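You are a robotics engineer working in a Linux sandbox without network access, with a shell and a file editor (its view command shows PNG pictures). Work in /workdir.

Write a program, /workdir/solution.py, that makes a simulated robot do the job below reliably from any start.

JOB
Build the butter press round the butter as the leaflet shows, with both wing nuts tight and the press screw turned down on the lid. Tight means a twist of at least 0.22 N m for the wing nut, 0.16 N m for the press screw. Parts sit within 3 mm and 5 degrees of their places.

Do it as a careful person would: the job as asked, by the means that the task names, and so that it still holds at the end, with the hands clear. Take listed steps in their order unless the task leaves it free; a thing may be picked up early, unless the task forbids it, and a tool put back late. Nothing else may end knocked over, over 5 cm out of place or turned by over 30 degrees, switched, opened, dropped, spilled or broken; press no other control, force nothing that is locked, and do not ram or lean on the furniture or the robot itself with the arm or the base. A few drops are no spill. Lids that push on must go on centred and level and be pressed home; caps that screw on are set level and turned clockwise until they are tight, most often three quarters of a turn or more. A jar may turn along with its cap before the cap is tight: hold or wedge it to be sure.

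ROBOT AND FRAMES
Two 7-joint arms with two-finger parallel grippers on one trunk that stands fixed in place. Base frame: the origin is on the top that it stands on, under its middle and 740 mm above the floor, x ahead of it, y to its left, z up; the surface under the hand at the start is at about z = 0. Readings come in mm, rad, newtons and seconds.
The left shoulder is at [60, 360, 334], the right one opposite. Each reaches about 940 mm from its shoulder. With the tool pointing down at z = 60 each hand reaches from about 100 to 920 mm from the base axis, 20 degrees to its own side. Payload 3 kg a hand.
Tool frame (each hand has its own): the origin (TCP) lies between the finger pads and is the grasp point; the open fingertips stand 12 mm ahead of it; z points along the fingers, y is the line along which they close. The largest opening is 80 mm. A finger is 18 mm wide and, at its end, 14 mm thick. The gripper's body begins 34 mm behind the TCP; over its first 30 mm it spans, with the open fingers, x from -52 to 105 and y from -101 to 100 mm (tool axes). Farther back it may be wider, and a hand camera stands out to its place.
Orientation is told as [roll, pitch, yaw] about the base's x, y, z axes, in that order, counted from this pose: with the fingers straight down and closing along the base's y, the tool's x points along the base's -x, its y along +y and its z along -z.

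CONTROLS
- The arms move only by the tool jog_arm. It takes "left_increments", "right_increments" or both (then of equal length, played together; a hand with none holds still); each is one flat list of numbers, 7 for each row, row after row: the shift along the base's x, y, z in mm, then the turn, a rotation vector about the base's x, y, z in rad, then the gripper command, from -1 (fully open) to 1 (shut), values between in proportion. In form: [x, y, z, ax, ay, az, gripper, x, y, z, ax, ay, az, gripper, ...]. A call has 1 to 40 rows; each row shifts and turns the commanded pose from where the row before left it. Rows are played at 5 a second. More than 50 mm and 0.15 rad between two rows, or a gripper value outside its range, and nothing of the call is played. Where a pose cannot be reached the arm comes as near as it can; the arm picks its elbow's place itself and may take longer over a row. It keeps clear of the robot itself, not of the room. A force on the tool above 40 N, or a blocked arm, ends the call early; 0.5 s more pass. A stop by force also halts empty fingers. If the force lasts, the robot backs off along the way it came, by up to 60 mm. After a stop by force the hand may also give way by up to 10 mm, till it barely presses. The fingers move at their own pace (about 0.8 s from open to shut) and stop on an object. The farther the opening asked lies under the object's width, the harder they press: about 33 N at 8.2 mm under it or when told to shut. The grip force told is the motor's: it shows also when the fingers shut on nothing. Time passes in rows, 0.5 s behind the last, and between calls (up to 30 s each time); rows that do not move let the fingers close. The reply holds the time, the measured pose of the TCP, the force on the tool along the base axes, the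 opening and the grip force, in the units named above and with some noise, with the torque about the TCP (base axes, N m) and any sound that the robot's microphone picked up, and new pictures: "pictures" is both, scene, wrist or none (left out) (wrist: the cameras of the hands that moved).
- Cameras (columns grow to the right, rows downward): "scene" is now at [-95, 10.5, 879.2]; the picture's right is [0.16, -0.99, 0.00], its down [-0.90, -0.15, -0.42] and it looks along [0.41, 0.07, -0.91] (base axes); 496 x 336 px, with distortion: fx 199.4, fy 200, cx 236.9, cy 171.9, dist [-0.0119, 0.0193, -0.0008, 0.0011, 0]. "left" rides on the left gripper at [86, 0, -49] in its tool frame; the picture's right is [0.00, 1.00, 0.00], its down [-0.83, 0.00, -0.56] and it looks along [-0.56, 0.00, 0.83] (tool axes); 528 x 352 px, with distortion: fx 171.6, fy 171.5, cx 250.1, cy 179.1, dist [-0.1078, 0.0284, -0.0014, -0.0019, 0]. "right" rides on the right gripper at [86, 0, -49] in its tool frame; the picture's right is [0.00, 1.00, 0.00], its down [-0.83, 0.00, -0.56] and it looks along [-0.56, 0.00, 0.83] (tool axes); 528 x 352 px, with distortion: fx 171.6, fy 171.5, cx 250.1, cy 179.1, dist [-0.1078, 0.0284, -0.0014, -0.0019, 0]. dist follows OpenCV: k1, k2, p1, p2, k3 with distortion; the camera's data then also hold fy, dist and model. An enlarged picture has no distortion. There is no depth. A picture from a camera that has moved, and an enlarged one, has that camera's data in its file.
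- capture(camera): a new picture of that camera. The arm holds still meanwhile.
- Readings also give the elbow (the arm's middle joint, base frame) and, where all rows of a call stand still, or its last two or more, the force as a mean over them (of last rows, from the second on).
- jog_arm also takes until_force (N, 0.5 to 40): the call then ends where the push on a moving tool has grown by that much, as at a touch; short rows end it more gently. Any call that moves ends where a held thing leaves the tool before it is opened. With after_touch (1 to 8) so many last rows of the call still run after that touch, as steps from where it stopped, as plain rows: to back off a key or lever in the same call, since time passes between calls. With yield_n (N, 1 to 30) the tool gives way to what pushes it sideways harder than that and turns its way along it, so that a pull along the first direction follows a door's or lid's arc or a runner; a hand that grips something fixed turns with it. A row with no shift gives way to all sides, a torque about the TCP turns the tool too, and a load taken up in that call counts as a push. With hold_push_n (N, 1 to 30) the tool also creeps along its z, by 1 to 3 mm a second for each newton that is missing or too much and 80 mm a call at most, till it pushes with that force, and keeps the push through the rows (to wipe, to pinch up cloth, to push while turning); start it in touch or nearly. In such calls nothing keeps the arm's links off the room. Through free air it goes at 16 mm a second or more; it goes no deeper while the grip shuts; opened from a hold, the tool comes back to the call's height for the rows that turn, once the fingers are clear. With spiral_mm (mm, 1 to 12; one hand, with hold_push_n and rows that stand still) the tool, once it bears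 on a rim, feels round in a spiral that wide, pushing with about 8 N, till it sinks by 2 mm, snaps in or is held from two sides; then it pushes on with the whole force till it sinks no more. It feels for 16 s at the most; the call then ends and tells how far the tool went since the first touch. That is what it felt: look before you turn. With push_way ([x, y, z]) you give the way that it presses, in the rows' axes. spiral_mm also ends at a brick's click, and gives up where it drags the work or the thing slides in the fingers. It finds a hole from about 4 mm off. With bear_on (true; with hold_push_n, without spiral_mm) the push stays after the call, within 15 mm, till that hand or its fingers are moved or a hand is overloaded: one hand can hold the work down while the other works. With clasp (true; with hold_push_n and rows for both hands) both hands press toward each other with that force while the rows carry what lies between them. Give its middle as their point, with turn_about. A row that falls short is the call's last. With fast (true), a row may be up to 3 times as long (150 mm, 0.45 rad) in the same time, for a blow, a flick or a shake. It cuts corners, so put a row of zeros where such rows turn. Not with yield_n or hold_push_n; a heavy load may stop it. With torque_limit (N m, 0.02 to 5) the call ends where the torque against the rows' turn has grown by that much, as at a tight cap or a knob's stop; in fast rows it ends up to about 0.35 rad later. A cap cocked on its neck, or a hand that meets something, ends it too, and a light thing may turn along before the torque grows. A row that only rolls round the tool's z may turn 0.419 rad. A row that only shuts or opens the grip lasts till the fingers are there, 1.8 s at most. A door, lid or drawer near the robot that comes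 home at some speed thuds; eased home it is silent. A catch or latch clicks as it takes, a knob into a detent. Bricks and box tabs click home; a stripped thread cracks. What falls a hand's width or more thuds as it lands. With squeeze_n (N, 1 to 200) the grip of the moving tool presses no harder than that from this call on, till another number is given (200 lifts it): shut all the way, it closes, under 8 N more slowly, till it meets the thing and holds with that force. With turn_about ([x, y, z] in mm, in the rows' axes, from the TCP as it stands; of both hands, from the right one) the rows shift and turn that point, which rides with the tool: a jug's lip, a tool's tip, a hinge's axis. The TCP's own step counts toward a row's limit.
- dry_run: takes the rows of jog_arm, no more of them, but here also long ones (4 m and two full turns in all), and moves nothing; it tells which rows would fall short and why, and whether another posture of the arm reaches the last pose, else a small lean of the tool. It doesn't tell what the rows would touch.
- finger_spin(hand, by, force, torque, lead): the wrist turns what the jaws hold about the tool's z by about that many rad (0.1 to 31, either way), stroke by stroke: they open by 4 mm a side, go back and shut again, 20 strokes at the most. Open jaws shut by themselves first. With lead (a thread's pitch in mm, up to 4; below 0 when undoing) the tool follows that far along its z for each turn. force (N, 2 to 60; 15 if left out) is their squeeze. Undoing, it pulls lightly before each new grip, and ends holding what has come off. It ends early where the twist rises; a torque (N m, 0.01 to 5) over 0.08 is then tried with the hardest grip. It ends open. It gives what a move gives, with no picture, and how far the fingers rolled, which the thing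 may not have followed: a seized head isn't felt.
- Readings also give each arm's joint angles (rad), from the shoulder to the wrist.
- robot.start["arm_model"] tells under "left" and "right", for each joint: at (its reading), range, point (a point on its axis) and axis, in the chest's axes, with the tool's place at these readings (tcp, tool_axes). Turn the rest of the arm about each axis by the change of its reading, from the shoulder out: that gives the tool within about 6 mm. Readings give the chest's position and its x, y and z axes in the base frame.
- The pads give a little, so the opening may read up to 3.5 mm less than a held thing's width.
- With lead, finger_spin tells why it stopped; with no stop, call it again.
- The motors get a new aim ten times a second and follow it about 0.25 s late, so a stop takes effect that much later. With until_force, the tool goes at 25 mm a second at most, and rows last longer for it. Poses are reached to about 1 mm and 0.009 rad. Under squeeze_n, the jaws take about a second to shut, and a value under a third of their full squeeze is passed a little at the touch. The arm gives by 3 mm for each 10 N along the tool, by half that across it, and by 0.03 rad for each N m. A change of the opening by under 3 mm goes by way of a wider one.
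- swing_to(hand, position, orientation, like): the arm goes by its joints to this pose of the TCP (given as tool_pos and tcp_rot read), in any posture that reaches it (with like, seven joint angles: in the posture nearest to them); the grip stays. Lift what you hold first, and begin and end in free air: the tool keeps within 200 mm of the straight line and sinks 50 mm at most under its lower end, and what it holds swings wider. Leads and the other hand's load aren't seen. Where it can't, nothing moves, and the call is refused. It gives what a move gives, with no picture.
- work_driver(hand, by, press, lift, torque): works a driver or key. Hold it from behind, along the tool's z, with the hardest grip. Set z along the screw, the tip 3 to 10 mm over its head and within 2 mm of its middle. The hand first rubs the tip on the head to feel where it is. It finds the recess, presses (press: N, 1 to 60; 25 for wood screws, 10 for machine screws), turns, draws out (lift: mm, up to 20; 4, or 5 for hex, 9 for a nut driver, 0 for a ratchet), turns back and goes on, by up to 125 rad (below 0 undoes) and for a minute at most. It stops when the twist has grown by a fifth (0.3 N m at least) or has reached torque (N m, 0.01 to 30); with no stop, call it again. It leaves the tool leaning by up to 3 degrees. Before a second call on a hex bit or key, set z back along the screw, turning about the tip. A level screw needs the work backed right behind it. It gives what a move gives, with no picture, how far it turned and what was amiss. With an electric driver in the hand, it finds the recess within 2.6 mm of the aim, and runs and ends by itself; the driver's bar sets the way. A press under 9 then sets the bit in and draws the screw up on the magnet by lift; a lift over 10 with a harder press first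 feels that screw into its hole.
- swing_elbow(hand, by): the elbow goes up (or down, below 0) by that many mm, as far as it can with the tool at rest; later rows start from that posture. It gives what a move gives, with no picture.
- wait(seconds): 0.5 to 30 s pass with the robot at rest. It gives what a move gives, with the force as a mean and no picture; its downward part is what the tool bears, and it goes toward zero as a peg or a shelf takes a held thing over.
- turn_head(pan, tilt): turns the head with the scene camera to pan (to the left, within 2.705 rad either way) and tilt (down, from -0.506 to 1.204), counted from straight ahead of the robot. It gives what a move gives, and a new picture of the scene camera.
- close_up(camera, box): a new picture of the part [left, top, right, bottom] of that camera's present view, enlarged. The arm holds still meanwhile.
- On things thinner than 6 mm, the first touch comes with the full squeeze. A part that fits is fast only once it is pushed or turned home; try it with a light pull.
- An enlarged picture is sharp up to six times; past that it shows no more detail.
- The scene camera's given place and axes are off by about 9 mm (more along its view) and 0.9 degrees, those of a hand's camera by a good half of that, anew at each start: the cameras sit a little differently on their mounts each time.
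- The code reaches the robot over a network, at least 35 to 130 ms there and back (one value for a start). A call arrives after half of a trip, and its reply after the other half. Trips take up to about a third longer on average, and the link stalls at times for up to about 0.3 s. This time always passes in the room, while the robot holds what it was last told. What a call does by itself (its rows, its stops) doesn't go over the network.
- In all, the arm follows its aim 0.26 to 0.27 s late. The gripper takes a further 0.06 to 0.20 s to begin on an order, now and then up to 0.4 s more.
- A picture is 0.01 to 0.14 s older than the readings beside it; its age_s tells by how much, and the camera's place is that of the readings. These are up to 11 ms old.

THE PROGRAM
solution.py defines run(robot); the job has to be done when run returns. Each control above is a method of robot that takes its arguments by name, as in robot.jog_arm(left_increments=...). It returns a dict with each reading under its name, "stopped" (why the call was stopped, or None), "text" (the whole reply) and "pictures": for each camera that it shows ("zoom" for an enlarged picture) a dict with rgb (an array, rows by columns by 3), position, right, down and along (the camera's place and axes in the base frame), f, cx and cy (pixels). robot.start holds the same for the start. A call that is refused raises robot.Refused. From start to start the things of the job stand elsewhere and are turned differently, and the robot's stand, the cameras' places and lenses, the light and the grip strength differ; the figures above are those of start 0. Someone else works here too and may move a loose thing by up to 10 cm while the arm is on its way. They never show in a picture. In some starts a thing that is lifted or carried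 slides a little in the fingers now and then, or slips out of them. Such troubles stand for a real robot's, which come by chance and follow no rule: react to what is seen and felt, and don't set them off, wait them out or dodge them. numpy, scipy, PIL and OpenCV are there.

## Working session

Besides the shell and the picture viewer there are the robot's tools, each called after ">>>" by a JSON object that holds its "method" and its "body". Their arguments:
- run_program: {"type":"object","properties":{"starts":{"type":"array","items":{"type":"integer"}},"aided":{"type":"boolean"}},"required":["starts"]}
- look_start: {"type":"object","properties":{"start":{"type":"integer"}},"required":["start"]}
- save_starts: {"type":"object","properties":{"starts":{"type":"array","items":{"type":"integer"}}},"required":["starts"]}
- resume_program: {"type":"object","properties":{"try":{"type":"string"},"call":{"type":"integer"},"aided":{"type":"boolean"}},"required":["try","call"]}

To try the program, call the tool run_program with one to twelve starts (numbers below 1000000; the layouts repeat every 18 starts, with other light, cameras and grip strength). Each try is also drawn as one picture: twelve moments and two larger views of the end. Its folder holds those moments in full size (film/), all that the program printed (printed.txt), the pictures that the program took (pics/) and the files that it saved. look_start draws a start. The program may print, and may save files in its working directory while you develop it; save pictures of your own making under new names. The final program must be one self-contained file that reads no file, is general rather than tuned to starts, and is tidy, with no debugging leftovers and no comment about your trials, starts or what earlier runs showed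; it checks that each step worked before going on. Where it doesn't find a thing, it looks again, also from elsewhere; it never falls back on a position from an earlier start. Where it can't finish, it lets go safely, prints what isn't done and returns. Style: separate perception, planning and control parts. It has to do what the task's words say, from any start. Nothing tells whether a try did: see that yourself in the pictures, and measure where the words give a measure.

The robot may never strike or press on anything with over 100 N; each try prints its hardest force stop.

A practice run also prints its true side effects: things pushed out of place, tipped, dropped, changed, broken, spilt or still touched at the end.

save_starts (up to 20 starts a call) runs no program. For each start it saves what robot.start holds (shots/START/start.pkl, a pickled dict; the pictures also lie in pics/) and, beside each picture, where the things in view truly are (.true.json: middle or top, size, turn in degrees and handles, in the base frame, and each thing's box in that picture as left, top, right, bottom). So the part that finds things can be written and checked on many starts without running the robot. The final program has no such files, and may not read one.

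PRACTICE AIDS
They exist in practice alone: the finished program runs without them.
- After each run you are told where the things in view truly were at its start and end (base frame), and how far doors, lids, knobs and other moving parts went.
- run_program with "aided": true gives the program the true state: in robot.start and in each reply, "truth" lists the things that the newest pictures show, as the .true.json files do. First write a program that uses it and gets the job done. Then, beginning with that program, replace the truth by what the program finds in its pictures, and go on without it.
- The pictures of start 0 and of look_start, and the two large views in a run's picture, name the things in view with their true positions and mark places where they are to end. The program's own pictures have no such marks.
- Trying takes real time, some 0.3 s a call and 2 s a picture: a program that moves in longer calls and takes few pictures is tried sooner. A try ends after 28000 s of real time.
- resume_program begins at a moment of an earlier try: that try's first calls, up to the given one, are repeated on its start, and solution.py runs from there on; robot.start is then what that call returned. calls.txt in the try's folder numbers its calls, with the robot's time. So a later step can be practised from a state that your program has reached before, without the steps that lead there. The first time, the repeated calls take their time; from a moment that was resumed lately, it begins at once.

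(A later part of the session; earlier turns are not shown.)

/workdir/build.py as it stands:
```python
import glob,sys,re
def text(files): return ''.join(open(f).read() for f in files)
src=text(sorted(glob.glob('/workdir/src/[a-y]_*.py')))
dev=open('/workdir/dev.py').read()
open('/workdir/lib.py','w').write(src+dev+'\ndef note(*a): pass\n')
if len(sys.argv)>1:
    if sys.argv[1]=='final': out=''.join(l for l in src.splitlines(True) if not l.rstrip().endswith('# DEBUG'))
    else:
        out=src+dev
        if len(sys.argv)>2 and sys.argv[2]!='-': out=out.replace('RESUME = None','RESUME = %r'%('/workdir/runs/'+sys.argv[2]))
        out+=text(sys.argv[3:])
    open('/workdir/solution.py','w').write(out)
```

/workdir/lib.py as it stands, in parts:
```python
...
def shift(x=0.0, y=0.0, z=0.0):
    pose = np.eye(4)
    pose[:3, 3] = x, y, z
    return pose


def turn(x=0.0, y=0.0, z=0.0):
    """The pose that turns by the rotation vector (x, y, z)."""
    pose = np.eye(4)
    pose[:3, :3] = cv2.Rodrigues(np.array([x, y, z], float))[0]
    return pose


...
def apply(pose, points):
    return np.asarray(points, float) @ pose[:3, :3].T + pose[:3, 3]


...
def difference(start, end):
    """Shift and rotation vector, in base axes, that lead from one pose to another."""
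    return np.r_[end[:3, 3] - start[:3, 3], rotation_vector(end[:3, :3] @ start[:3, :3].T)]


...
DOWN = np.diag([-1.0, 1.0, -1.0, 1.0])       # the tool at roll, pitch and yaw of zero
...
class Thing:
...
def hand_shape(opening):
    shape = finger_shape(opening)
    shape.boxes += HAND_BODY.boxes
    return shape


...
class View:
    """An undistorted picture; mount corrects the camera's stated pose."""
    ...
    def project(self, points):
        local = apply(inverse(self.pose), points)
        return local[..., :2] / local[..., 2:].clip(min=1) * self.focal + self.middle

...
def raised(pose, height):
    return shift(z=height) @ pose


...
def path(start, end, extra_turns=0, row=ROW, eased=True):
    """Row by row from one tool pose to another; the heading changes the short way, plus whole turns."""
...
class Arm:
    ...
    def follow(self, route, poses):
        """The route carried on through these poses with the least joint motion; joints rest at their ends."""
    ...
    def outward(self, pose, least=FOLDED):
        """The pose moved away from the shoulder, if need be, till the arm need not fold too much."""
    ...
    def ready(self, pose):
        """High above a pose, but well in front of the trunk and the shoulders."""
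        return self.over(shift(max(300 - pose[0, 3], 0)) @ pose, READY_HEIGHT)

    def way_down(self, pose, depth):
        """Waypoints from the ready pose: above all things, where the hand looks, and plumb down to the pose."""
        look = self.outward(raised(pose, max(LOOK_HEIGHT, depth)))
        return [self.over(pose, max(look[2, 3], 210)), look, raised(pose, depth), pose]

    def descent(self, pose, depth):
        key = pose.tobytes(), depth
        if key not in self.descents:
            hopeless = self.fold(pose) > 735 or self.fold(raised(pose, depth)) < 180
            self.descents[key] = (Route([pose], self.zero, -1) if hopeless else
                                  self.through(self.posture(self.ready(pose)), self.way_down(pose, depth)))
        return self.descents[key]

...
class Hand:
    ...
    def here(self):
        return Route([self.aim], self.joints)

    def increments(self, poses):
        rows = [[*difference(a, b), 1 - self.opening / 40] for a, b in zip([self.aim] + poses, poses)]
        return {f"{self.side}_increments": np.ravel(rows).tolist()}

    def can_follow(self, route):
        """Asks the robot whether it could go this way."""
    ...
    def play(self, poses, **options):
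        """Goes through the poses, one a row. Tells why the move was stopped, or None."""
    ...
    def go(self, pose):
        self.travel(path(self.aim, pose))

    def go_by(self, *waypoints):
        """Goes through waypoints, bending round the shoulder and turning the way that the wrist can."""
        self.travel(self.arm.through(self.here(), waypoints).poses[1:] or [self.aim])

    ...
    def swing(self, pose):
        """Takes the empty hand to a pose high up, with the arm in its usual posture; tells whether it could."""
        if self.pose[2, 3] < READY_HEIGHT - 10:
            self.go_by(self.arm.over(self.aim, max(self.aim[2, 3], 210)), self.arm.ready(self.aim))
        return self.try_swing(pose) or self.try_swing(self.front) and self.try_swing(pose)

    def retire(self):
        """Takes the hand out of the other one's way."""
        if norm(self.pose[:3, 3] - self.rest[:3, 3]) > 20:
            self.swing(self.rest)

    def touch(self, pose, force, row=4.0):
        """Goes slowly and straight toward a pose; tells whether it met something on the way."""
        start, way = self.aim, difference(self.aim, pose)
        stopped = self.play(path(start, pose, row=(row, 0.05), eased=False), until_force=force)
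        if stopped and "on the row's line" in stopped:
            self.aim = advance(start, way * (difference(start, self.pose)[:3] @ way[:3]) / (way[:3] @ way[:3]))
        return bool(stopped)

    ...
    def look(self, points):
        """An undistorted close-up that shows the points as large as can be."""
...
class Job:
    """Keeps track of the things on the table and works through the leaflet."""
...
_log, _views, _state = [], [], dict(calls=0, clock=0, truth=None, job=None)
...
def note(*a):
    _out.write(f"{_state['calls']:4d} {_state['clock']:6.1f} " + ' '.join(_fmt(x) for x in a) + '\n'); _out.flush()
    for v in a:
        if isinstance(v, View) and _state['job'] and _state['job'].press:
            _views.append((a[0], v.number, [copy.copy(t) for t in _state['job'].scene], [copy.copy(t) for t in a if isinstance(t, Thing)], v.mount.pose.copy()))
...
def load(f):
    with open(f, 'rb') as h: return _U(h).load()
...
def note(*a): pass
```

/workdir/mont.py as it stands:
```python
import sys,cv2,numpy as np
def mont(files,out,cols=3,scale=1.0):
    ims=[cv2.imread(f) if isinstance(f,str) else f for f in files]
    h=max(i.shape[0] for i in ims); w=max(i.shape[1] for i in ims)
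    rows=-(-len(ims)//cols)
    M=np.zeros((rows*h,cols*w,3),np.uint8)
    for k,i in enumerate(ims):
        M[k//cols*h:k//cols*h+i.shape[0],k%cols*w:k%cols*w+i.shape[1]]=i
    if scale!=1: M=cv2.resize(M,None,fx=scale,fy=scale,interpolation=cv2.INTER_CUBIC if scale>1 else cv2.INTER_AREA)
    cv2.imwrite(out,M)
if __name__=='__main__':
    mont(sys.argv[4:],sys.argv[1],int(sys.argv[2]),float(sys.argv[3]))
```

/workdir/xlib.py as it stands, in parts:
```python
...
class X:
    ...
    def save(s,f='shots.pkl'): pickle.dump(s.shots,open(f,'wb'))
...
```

View /workdir/tmp/a.png

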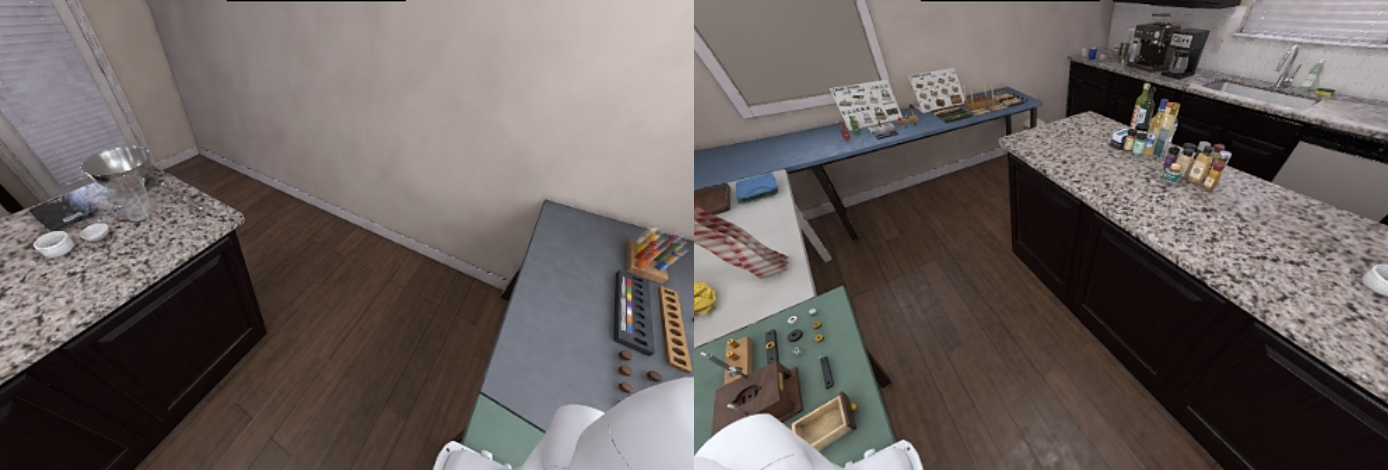

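View /workdir/tmp/b.png

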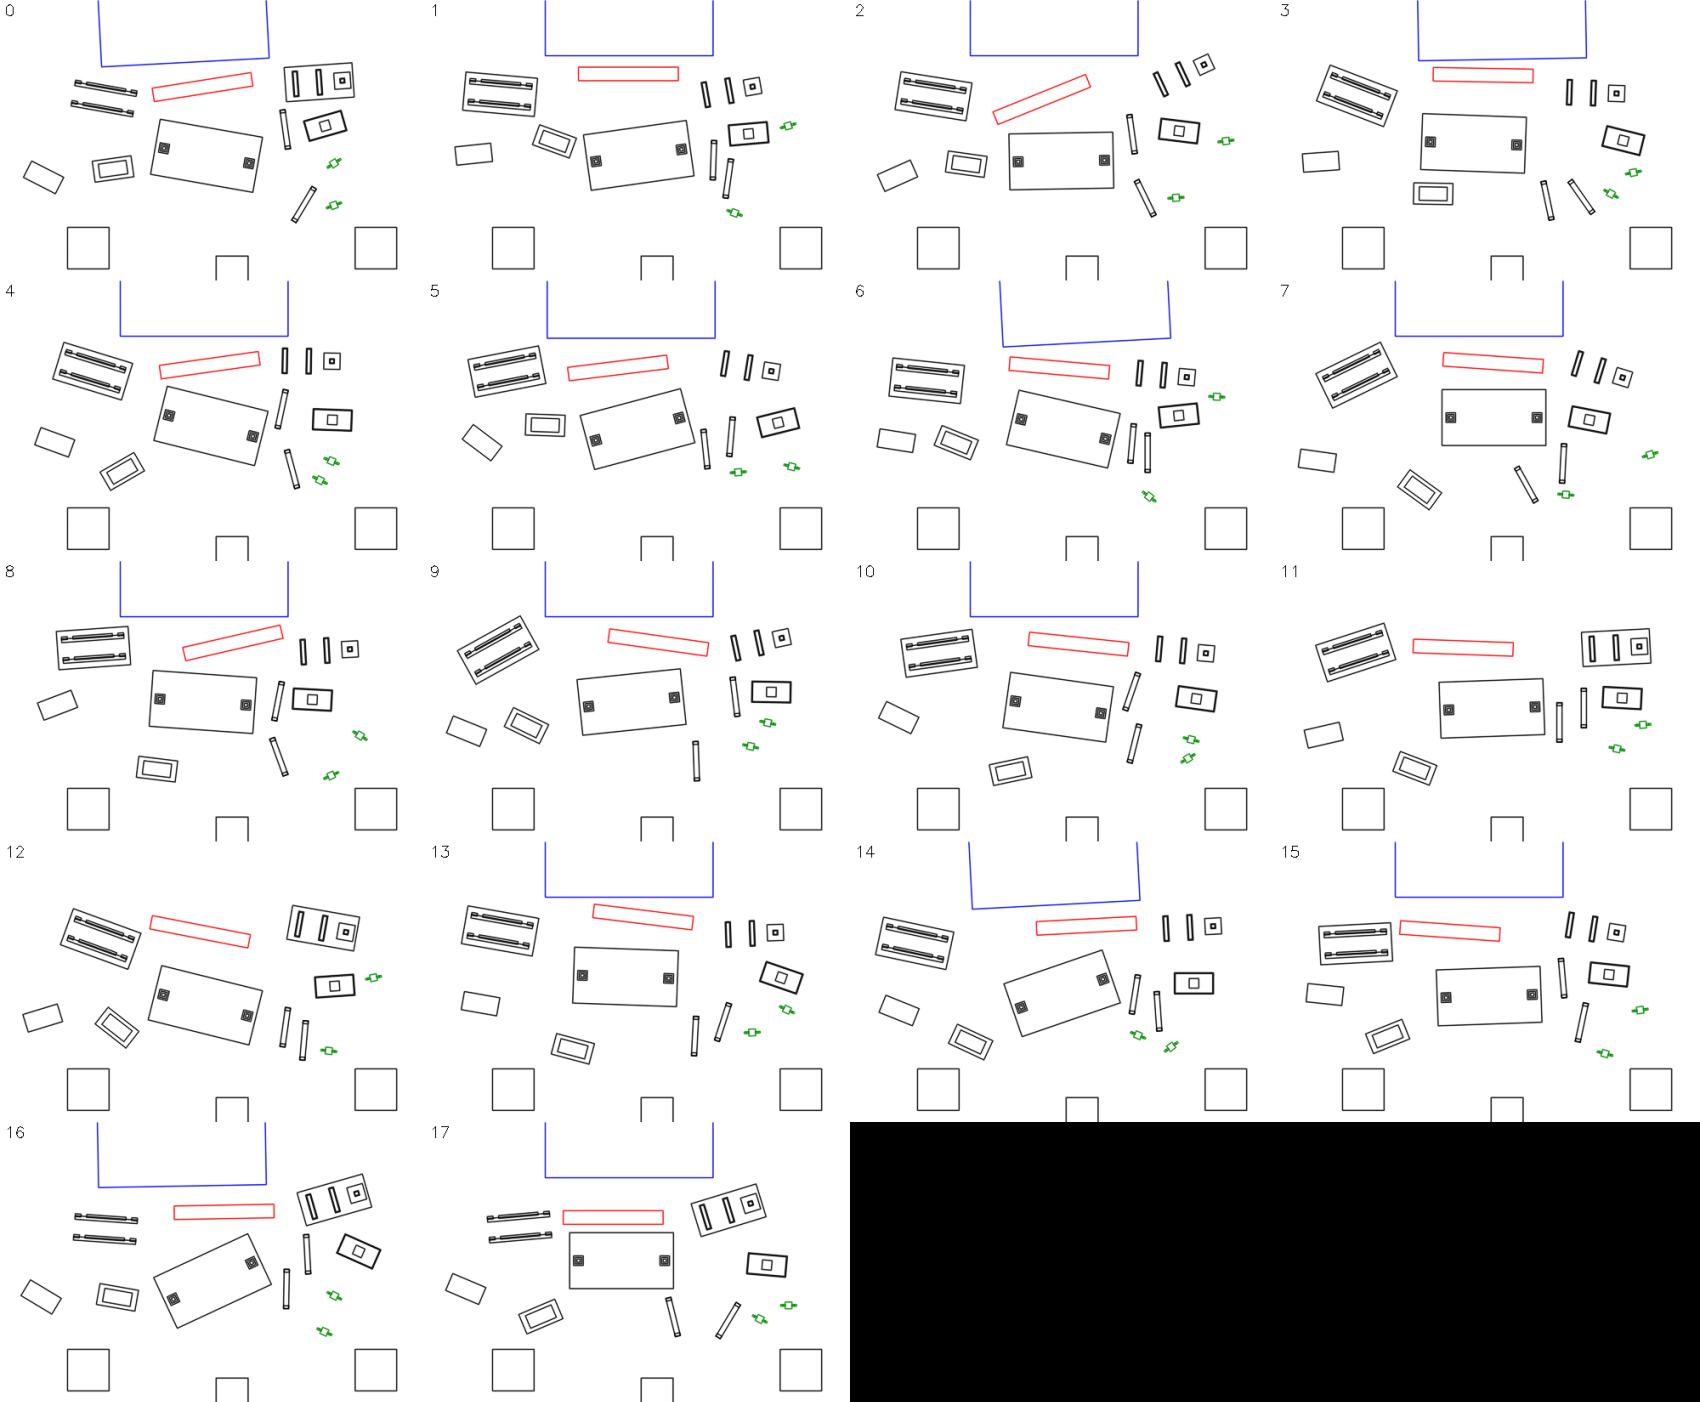

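```bash
cd /workdir && cat > x4.py <<'EOF'

def _w(self):
    L, R = self.hands; rb = L.robot
    R.go(R.front); L.go(L.front); L.retire()
    for az, rad, z in ((69, 396, 420), (105, 560, 420), (140, 560, 420)):
        a = np.radians(az)
        ok = L.swing(shift(60 + rad * np.cos(a), 360 + rad * np.sin(a), z) @ turn(z=a) @ DOWN)
        note('rest', az, ok, L.joints)
        for hd in (90, 0, 45):
            R.swing(shift(420, 60, 300) @ turn(z=np.radians(hd)) @ DOWN)
            for tilt in ((0, .4) if hd == 90 else (0,)):
                out = []
                for b in (-60, -25, 0, 25):
                    best = None
                    for d in (300, 260, 230, 200, 180, 160, 140):
                        t = shift(60 + d * np.cos(np.radians(b)), 360 + d * np.sin(np.radians(b)), 21) @ turn(z=np.radians(hd)) @ turn(y=-tilt) @ DOWN
                        far = shift(130, -60, 0) @ t
                        ps = path(R.aim, raised(far, 140), row=(80, .3), eased=False) + path(raised(far, 140), raised(t, 60), row=(60, .3), eased=False) + [t]
                        tx = rb.dry_run(**R.increments(ps))['text']
                        if 'every row' not in tx: break
                        best = d
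                    out.append((b, best, re.findall(r'\(row \d+: ([^;]*)', tx)[:1]))
                note('  hd', hd, tilt, out)
import re
Job.work = _w
EOF
python build.py dev - x4.py
```

```text
(no output)
```

>>> {"method": "run_program", "body": {"starts": [15], "aided": true}}

```text
start 15: the program ran to its end; ended at 54 s after 204 calls; force stops 0; side effects: none; picture: runs/020_start15/film.png
truly, at the start (base frame, mm): press board middle [294.0, 45.0, 79.0], turned -88.0 degrees; pattern plate middle [193.0, 299.0, 9.0], turned -68.0 degrees; butter block middle [298.0, 456.0, 24.0], turned -96.0 degrees; long mould side middle [399.0, 377.0, 45.0], turned -87.0 degrees; short mould end middle [472.0, -157.0, 40.0], turned -99.0 degrees; brass clamp middle [339.0, -139.0, 18.0], turned -85.0 degrees; long mould side middle [451.0, 380.0, 45.0], turned -87.0 degrees; short mould end middle [462.0, -216.0, 40.0], turned -99.0 degrees; brass clamp middle [228.0, -187.0, 18.0], turned -102.0 degrees; pressing lid middle [348.0, -255.0, 17.0], turned -96.0 degrees; crossbar middle [457.0, 143.0, 11.0], turned -94.0 degrees; wing nut middle [150.0, -245.0, 11.0], turned -105.0 degrees; wing nut middle [259.0, -333.0, 11.0], turned -82.0 degrees; press screw middle [453.0, -274.0, 44.0], turned -99.0 degrees; grooved block middle [425.0, 379.0, 9.0], turned -87.0 degrees; leaflet middle [638.0, 70.0, 133.0], turned -90.0 degrees
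truly, at the end (base frame, mm): press board middle [294.0, 45.0, 79.0], turned -88.0 degrees; pattern plate middle [193.0, 299.0, 9.0], turned -68.0 degrees; butter block middle [298.0, 456.0, 24.0], turned -96.0 degrees; long mould side middle [399.0, 377.0, 45.0], turned -87.0 degrees; short mould end middle [472.0, -157.0, 40.0], turned -99.0 degrees; brass clamp middle [339.0, -139.0, 18.0], turned -85.0 degrees; long mould side middle [451.0, 380.0, 45.0], turned -87.0 degrees; short mould end middle [462.0, -216.0, 40.0], turned -99.0 degrees; brass clamp middle [228.0, -187.0, 18.0], turned -102.0 degrees; pressing lid middle [348.0, -255.0, 17.0], turned -96.0 degrees; crossbar middle [457.0, 143.0, 11.0], turned -94.0 degrees; wing nut middle [150.0, -245.0, 11.0], turned -105.0 degrees; wing nut middle [259.0, -333.0, 11.0], turned -82.0 degrees; press screw middle [453.0, -274.0, 44.0], turned -99.0 degrees; leaflet middle [638.0, 70.0, 133.0], turned -90.0 degrees; holding block middle [462.0, -216.0, 12.0], turned -99.0 degrees
```

```bash
cd /workdir && ./lg 020 0 999 480 | sed 's/the arm would meet the other arm/OTHER/g'
```

```text
   4    8.8 rest 69 True [-1.19 -0.52 -0.01 2.36 -0.01 1.30 0.00]
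   5   10.9 swing right [0.00 -0.50 -0.10](2 -2 2) [-0.13 0.00 0.13 -0.00 -0.01 0.00 0.01]
  20   10.9   hd 90 0 [[-60 180 [OTHER]] [-25 200 [the arm would meet the robot's body]] [0 260 [OTHER]] [25 None [the arm is stretched]]]
  37   10.9   hd 90 0.40 [[-60 140 []] [-25 200 [the arm would meet the robot's body]] [0 230 [the arm would meet the robot's body]] [25 None [the arm is stretched]]]
  39   17.0 swing right [-0.10 0.00 0.20](0 0 -2) [-0.13 0.00 0.13 -0.00 -0.01 0.00 0.00]
  52   17.0   hd 0 0 [[-60 200 [the arm would meet the robot's body]] [-25 230 [the arm would meet the robot's body]] [0 260 [OTHER]] [25 None [the arm is stretched]]]
  54   20.8 swing right [-0.10 -0.20 -0.10](4 -4 0) [-0.15 0.00 0.15 -0.00 -0.01 0.01 0.00]
  66   20.8   hd 45 0 [[-60 230 [the arm would meet the robot's body]] [-25 230 [the arm would meet the robot's body]] [0 260 [OTHER]] [25 None [the arm is stretched]]]
  67   23.4 swing left [0.66 -0.08 0.00](0 0 -0) [0.12 0.00 -0.12 -0.00 -0.00 -0.00 -0.00]
  67   23.4 rest 105 True [-1.72 -0.01 -0.12 1.85 -0.00 1.30 0.00]
  69   26.5 swing right [0.30 -0.10 0.50](0 -2 -0) [-0.18 0.00 0.18 -0.00 -0.01 -0.00 0.01]
  86   26.5   hd 90 0 [[-60 160 [the arm would meet the robot's body]] [-25 200 [the arm would meet the robot's body]] [0 230 [the arm would meet the robot's body]] [25 None [the arm is stretched]]]
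 103   26.5   hd 90 0.40 [[-60 140 []] [-25 200 [the arm would meet the robot's body]] [0 230 [the arm would meet the robot's body]] [25 None [the arm is stretched]]]
 105   32.7 swing right [-0.10 -0.30 0.40](0 2 3) [-0.17 0.00 0.17 -0.00 -0.01 -0.00 0.01]
 119   32.7   hd 0 0 [[-60 200 [the arm would meet the robot's body]] [-25 230 [the arm would meet the robot's body]] [0 230 [the arm would meet the robot's body]] [25 None [the arm is stretched]]]
 121   36.6 swing right [0.30 -0.10 0.50](-1 -2 -2) [-0.20 0.00 0.20 -0.00 -0.01 0.00 0.00]
 135   36.6   hd 45 0 [[-60 230 [the arm would meet the robot's body]] [-25 230 [the arm would meet the robot's body]] [0 200 [OTHER]] [25 None [the arm is stretched]]]
 136   40.1 swing left [-0.48 -0.64 0.10](-4 -2 1) [0.49 -0.00 -0.49 0.00 -0.00 -0.01 0.00]
 136   40.1 rest 140 True [-1.95 -0.01 -0.49 1.85 -0.01 1.29 0.00]
 138   43.2 swing right [-0.10 -0.20 0.00](3 5 -2) [-0.22 0.00 0.22 -0.00 -0.02 -0.00 0.01]
 155   43.2   hd 90 0 [[-60 160 [the arm would meet the robot's body]] [-25 200 [the arm would meet the robot's body]] [0 230 [OTHER]] [25 None [the arm is stretched]]]
 172   43.2   hd 90 0.40 [[-60 140 []] [-25 200 [the arm would meet the robot's body]] [0 230 [the arm would meet the robot's body]] [25 None [the arm is stretched]]]
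 174   49.4 swing right [0.20 -0.50 0.10](0 -2 -2) [-0.21 0.00 0.21 -0.00 -0.01 0.00 0.01]
 188   49.4   hd 0 0 [[-60 200 [the arm would meet the robot's body]] [-25 230 [the arm would meet the robot's body]] [0 230 [OTHER]] [25 None [the arm is stretched]]]
 190   53.3 swing right [0.20 -0.10 -0.40](0 6 0) [-0.23 -0.00 0.23 0.00 -0.02 -0.00 0.01]
 204   53.3   hd 45 0 [[-60 230 [the arm would meet the robot's body]] [-25 230 [the arm would meet the robot's body]] [0 200 [OTHER]] [25 None [the arm is stretched]]]
 204   53.3 END 106.2 2.10
```

```bash
cd /workdir && cat > x4.py <<'EOF'

def _w(self):
    L, R = self.hands; rb = L.robot
    R.go(R.front); L.go(L.front); R.retire()
    for x, y, yaw in ((193, 299, -68), (162, 231, -111), (269, 327, -116)):
        for hd in (0, 180):
            for tilt in (0, .3):
                t = shift(x, y, 21) @ turn(z=np.radians(yaw + hd)) @ turn(y=tilt) @ DOWN
                top = L.arm.ready(t)
                if not L.swing(top): continue
                ways = L.arm.way_down(t, 15)
                ps = []; a = top
                for w in ways: ps += path(a, w, row=(20, .1), eased=False); a = w
                tx = rb.dry_run(**L.increments(ps[:40]))['text']
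                note('case', x, y, yaw + hd, tilt, len(ps), L.joints, 'mine', L.arm.follow(L.here(), ps).room, re.sub(r'row (\d+), [\d, ]+', r'row \1.. ', tx)[:330])
                if tilt == 0 and x < 200:
                    goal = raised(t, 30); ps = []; a = top
                    for w in ways[:2] + [raised(L.arm.outward(goal), 0), goal]: ps += path(a, w, row=(12, .1), eased=False); a = w
                    if x == 193: ps = [p for p in ps if p[2, 3] > 45]
                    j0 = L.here()
                    st = L.play(ps); note('   real', st, L.joints, difference(L.pose, goal), L.reply['text'][-150:] if 0 else '', 'pred', L.arm.follow(j0, ps).joints)
                    L.aim = L.pose; L.play(path(L.aim, L.arm.outward(raised(L.aim, 40)), row=(12, .1))); L.play(path(L.aim, top)); note('   back', L.joints)
import re
Job.work = _w
EOF
python build.py dev - x4.py
```

```text
(no output)
```

>>> {"method": "run_program", "body": {"starts": [15], "aided": true}}

```text
start 15: the program ran to its end; ended at 25 s after 10 calls; force stops 0; side effects: none; picture: runs/021_start15/film.png
truly, at the start (base frame, mm): press board middle [294.0, 45.0, 79.0], turned -88.0 degrees; pattern plate middle [193.0, 299.0, 9.0], turned -68.0 degrees; butter block middle [298.0, 456.0, 24.0], turned -96.0 degrees; long mould side middle [399.0, 377.0, 45.0], turned -87.0 degrees; short mould end middle [472.0, -157.0, 40.0], turned -99.0 degrees; brass clamp middle [339.0, -139.0, 18.0], turned -85.0 degrees; long mould side middle [451.0, 380.0, 45.0], turned -87.0 degrees; short mould end middle [462.0, -216.0, 40.0], turned -99.0 degrees; brass clamp middle [228.0, -187.0, 18.0], turned -102.0 degrees; pressing lid middle [348.0, -255.0, 17.0], turned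 -96.0 degrees; crossbar middle [457.0, 143.0, 11.0], turned -94.0 degrees; wing nut middle [150.0, -245.0, 11.0], turned -105.0 degrees; wing nut middle [259.0, -333.0, 11.0], turned -82.0 degrees; press screw middle [453.0, -274.0, 44.0], turned -99.0 degrees; grooved block middle [425.0, 379.0, 9.0], turned -87.0 degrees; leaflet middle [638.0, 70.0, 133.0], turned -90.0 degrees
truly, at the end (base frame, mm): press board middle [294.0, 45.0, 79.0], turned -88.0 degrees; pattern plate middle [193.0, 299.0, 9.0], turned -68.0 degrees; butter block middle [298.0, 456.0, 24.0], turned -96.0 degrees; long mould side middle [399.0, 377.0, 45.0], turned -87.0 degrees; short mould end middle [472.0, -157.0, 40.0], turned -99.0 degrees; brass clamp middle [339.0, -139.0, 18.0], turned -85.0 degrees; long mould side middle [451.0, 380.0, 45.0], turned -87.0 degrees; short mould end middle [462.0, -216.0, 40.0], turned -99.0 degrees; brass clamp middle [228.0, -187.0, 18.0], turned -102.0 degrees; pressing lid middle [348.0, -255.0, 17.0], turned -96.0 degrees; crossbar middle [457.0, 143.0, 11.0], turned -94.0 degrees; wing nut middle [150.0, -245.0, 11.0], turned -105.0 degrees; wing nut middle [259.0, -333.0, 11.0], turned -82.0 degrees; press screw middle [453.0, -274.0, 44.0], turned -99.0 degrees; butter dish middle [298.0, 456.0, 5.0], turned -96.0 degrees; grooved block middle [425.0, 379.0, 9.0], turned -87.0 degrees
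FAILED Trouble('the arm fell short')
```

```bash
cd /workdir && ./lg 021 0 999 480 | sed 's/the arm would meet the other arm/OTHER/g'
```

```text
   5   10.4 case 193 299 -68 0 25 [0.26 -1.04 -0.01 2.90 -0.01 1.29 -0.93] mine -1 left hand would fall short: row 19.. (row 19: joint 4 at its end (1 is at the shoulder); short by 6.0 mm and 0.0 rad; no clear posture reaches the last pose from here; it does with the tool turned by [0.209, 0.489, 0.0] rad about the base axes)
   7   21.8    real None [-1.96 -0.12 2.85 3.0 1.80 0.03 -2.10] [-50.6 23.1 2.60](3 7 0)  pred [-0.33 0.11 0.30 3.0 -1.76 0.03 0.54]
   9   23.6    back [-1.96 -0.11 2.85 3.0 1.77 0.03 -2.07]
  10   24.6 short [55.4 22.8 280.9](3 7 0) [-1.96 -0.11 2.85 3.0 1.77 0.03 -2.07]
<run_path>.Trouble: the arm fell short

  10   24.6 END 19.5 1.02
```

```bash
cd /workdir && ls runs/018_start10/film | head -20; python -c "
import cv2,numpy as np,glob
f=sorted(glob.glob('runs/018_start10/film/*.png')); a=[cv2.imread(x) for x in f]; print([x.shape for x in a][:14])
cv2.imwrite('tmp/a.png',np.vstack([np.hstack([a[2],a[5]]),np.hstack([a[7],a[9]])]))"
```

```text
00_0s.png
01_28s.png
02_48s.png
03_86s.png
04_116s.png
05_141s.png
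06_184s.png
07_222s.png
08_280s.png
09_352s.png
10_414s.png
11_496s.png
[(400, 640, 3), (400, 640, 3), (400, 640, 3), (400, 640, 3), (400, 640, 3), (400, 640, 3), (400, 640, 3), (400, 640, 3), (400, 640, 3), (400, 640, 3), (400, 640, 3), (400, 640, 3)]
```

View /workdir/tmp/a.png

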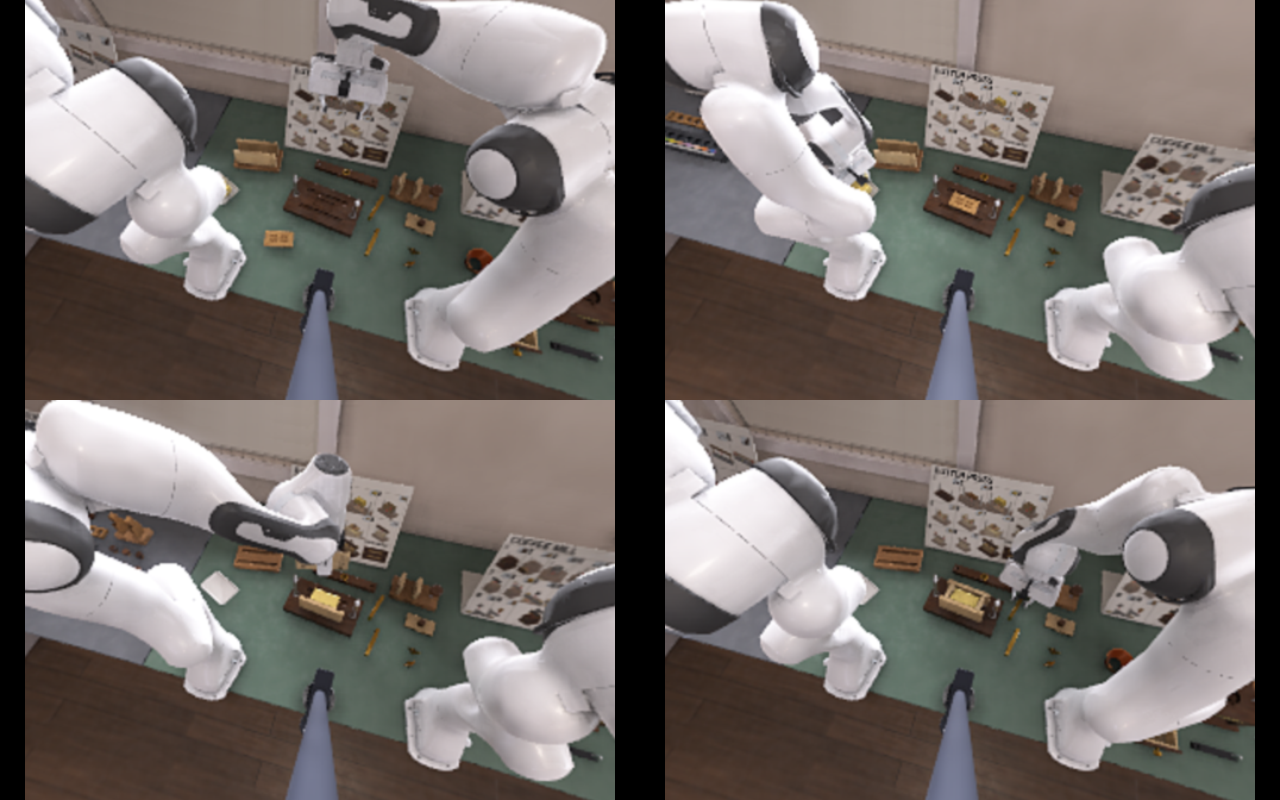

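```bash
cd /workdir && cat > x4.py <<'EOF'

def _w(self):
    L, R = self.hands; rb = L.robot
    R.go(R.front); L.go(L.front); L.retire()
    R.swing(shift(380, 130, 450) @ turn(x=1.35) @ DOWN)
    r = rb.close_up(camera='scene', box=[150, 20, 380, 176]); np.save('zoom.npy', r['pictures']['zoom']['rgb'])
    pickle.dump((r['pictures']['zoom'], R.pose), open('z.pkl', 'wb'))
    R.swing(R.front); R.retire()
    tilt = .7
    t = shift(200, 297, 18 + 12 * np.cos(tilt) + 9 * np.sin(tilt)) @ turn(z=-.1) @ turn(y=tilt) @ DOWN
    L.swing(L.front); L.swing(L.arm.ready(t)); L.opening = 16
    note('room', L.arm.descent(t, 15).room, L.can_follow(L.arm.descent(t, 15)))
    L.go_by(*L.arm.way_down(t, 15)[:3])
    note('touch', L.touch(raised(t, -6), 5, row=1.5), difference(t, L.pose), L.force)
    for k in range(5):
        L.play(path(L.aim, shift(14, -7, 0) @ L.aim, row=(4, .1), eased=False) )
        note('drag', difference(t, L.pose), L.force)
        L.play([raised(L.aim, (L.force[2] - 6) * .2)])
    L.go(raised(L.aim, 40)); v = L.look([(200, 200, 0), (350, 350, 0)])
    note([ (x['name'], x['centre'], x['yaw']) for x in _state['truth'] if 'plate' in x['name']])
Job.work = _w
EOF
python build.py dev - x4.py
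```

```text
(no output)
```

>>> {"method": "run_program", "body": {"starts": [15], "aided": true}}

```text
start 15: the program ran to its end; ended at 41 s after 24 calls; force stops 0; side effects: none; picture: runs/022_start15/film.png
truly, at the start (base frame, mm): press board middle [294.0, 45.0, 79.0], turned -88.0 degrees; pattern plate middle [193.0, 299.0, 9.0], turned -68.0 degrees; butter block middle [298.0, 456.0, 24.0], turned -96.0 degrees; long mould side middle [399.0, 377.0, 45.0], turned -87.0 degrees; short mould end middle [472.0, -157.0, 40.0], turned -99.0 degrees; brass clamp middle [339.0, -139.0, 18.0], turned -85.0 degrees; long mould side middle [451.0, 380.0, 45.0], turned -87.0 degrees; short mould end middle [462.0, -216.0, 40.0], turned -99.0 degrees; brass clamp middle [228.0, -187.0, 18.0], turned -102.0 degrees; pressing lid middle [348.0, -255.0, 17.0], turned -96.0 degrees; crossbar middle [457.0, 143.0, 11.0], turned -94.0 degrees; wing nut middle [150.0, -245.0, 11.0], turned -105.0 degrees; wing nut middle [259.0, -333.0, 11.0], turned -82.0 degrees; press screw middle [453.0, -274.0, 44.0], turned -99.0 degrees; grooved block middle [425.0, 379.0, 9.0], turned -87.0 degrees; leaflet middle [638.0, 70.0, 133.0], turned -90.0 degrees
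truly, at the end (base frame, mm): press board middle [295.0, 41.0, 79.0], turned -88.0 degrees; pattern plate middle [241.0, 275.0, 9.0], turned -66.0 degrees; butter block middle [298.0, 456.0, 24.0], turned -96.0 degrees; long mould side middle [399.0, 377.0, 45.0], turned -87.0 degrees; short mould end middle [472.0, -157.0, 40.0], turned -99.0 degrees; brass clamp middle [339.0, -139.0, 18.0], turned -85.0 degrees; long mould side middle [451.0, 380.0, 45.0], turned -87.0 degrees; short mould end middle [462.0, -216.0, 40.0], turned -99.0 degrees; brass clamp middle [228.0, -187.0, 18.0], turned -102.0 degrees; pressing lid middle [348.0, -255.0, 17.0], turned -96.0 degrees; crossbar middle [457.0, 143.0, 11.0], turned -94.0 degrees; wing nut middle [150.0, -245.0, 11.0], turned -105.0 degrees; wing nut middle [259.0, -333.0, 11.0], turned -82.0 degrees; press screw middle [453.0, -274.0, 44.0], turned -99.0 degrees; grooved block middle [425.0, 379.0, 9.0], turned -87.0 degrees; butter dish middle [298.0, 456.0, 5.0], turned -96.0 degrees
```

```bash
cd /workdir && ./lg 022 0 999 300; OMP_NUM_THREADS=1 python -c "
from dv import *
p,T=pickle.load(open('runs/022_start15/z.pkl','rb'))
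v=View(p,Thing('m',None)); im=cv2.resize(p['rgb'][...,::-1].copy(),None,fx=2,fy=2)
for lo,hi in hand_shape(80).boxes:
    P=v.project(apply(T,[(lo[0],0,lo[2]),(hi[0],0,lo[2]),(hi[0],0,hi[2]),(lo[0],0,hi[2])]))*2
    cv2.polylines(im,[P.astype(np.int32)],True,(0,0,255),1)
cv2.imwrite('tmp/a.png',im)"
```

```text
  10   22.0 room 0.09 True
  12   28.9 touch True [0.10 -0.40 0.32](2 -0 -4) [0.20 0.30 1.00]
  13   30.3 drag [14.6 -7.4 0.12](1 1 -4) [-0.10 0.20 0.00]
  15   32.4 drag [27.8 -14.4 0.02](1 1 -4) [-1.80 0.90 4.4]
  17   34.6 drag [41.2 -21.9 0.02](0 3 -5) [-1.50 0.60 4.6]
  19   36.8 drag [55.7 -28.9 0.02](0 1 -5) [-0.50 1.90 5.6]
  21   39.0 drag [70.0 -35.2 0.02](-12 -1 -3) [-2.20 5.2 6.1]
  24   41.0 [[pattern plate [241.0 275.0 9.0] -66.0]]
  24   41.0 END 43.2 1.11
```

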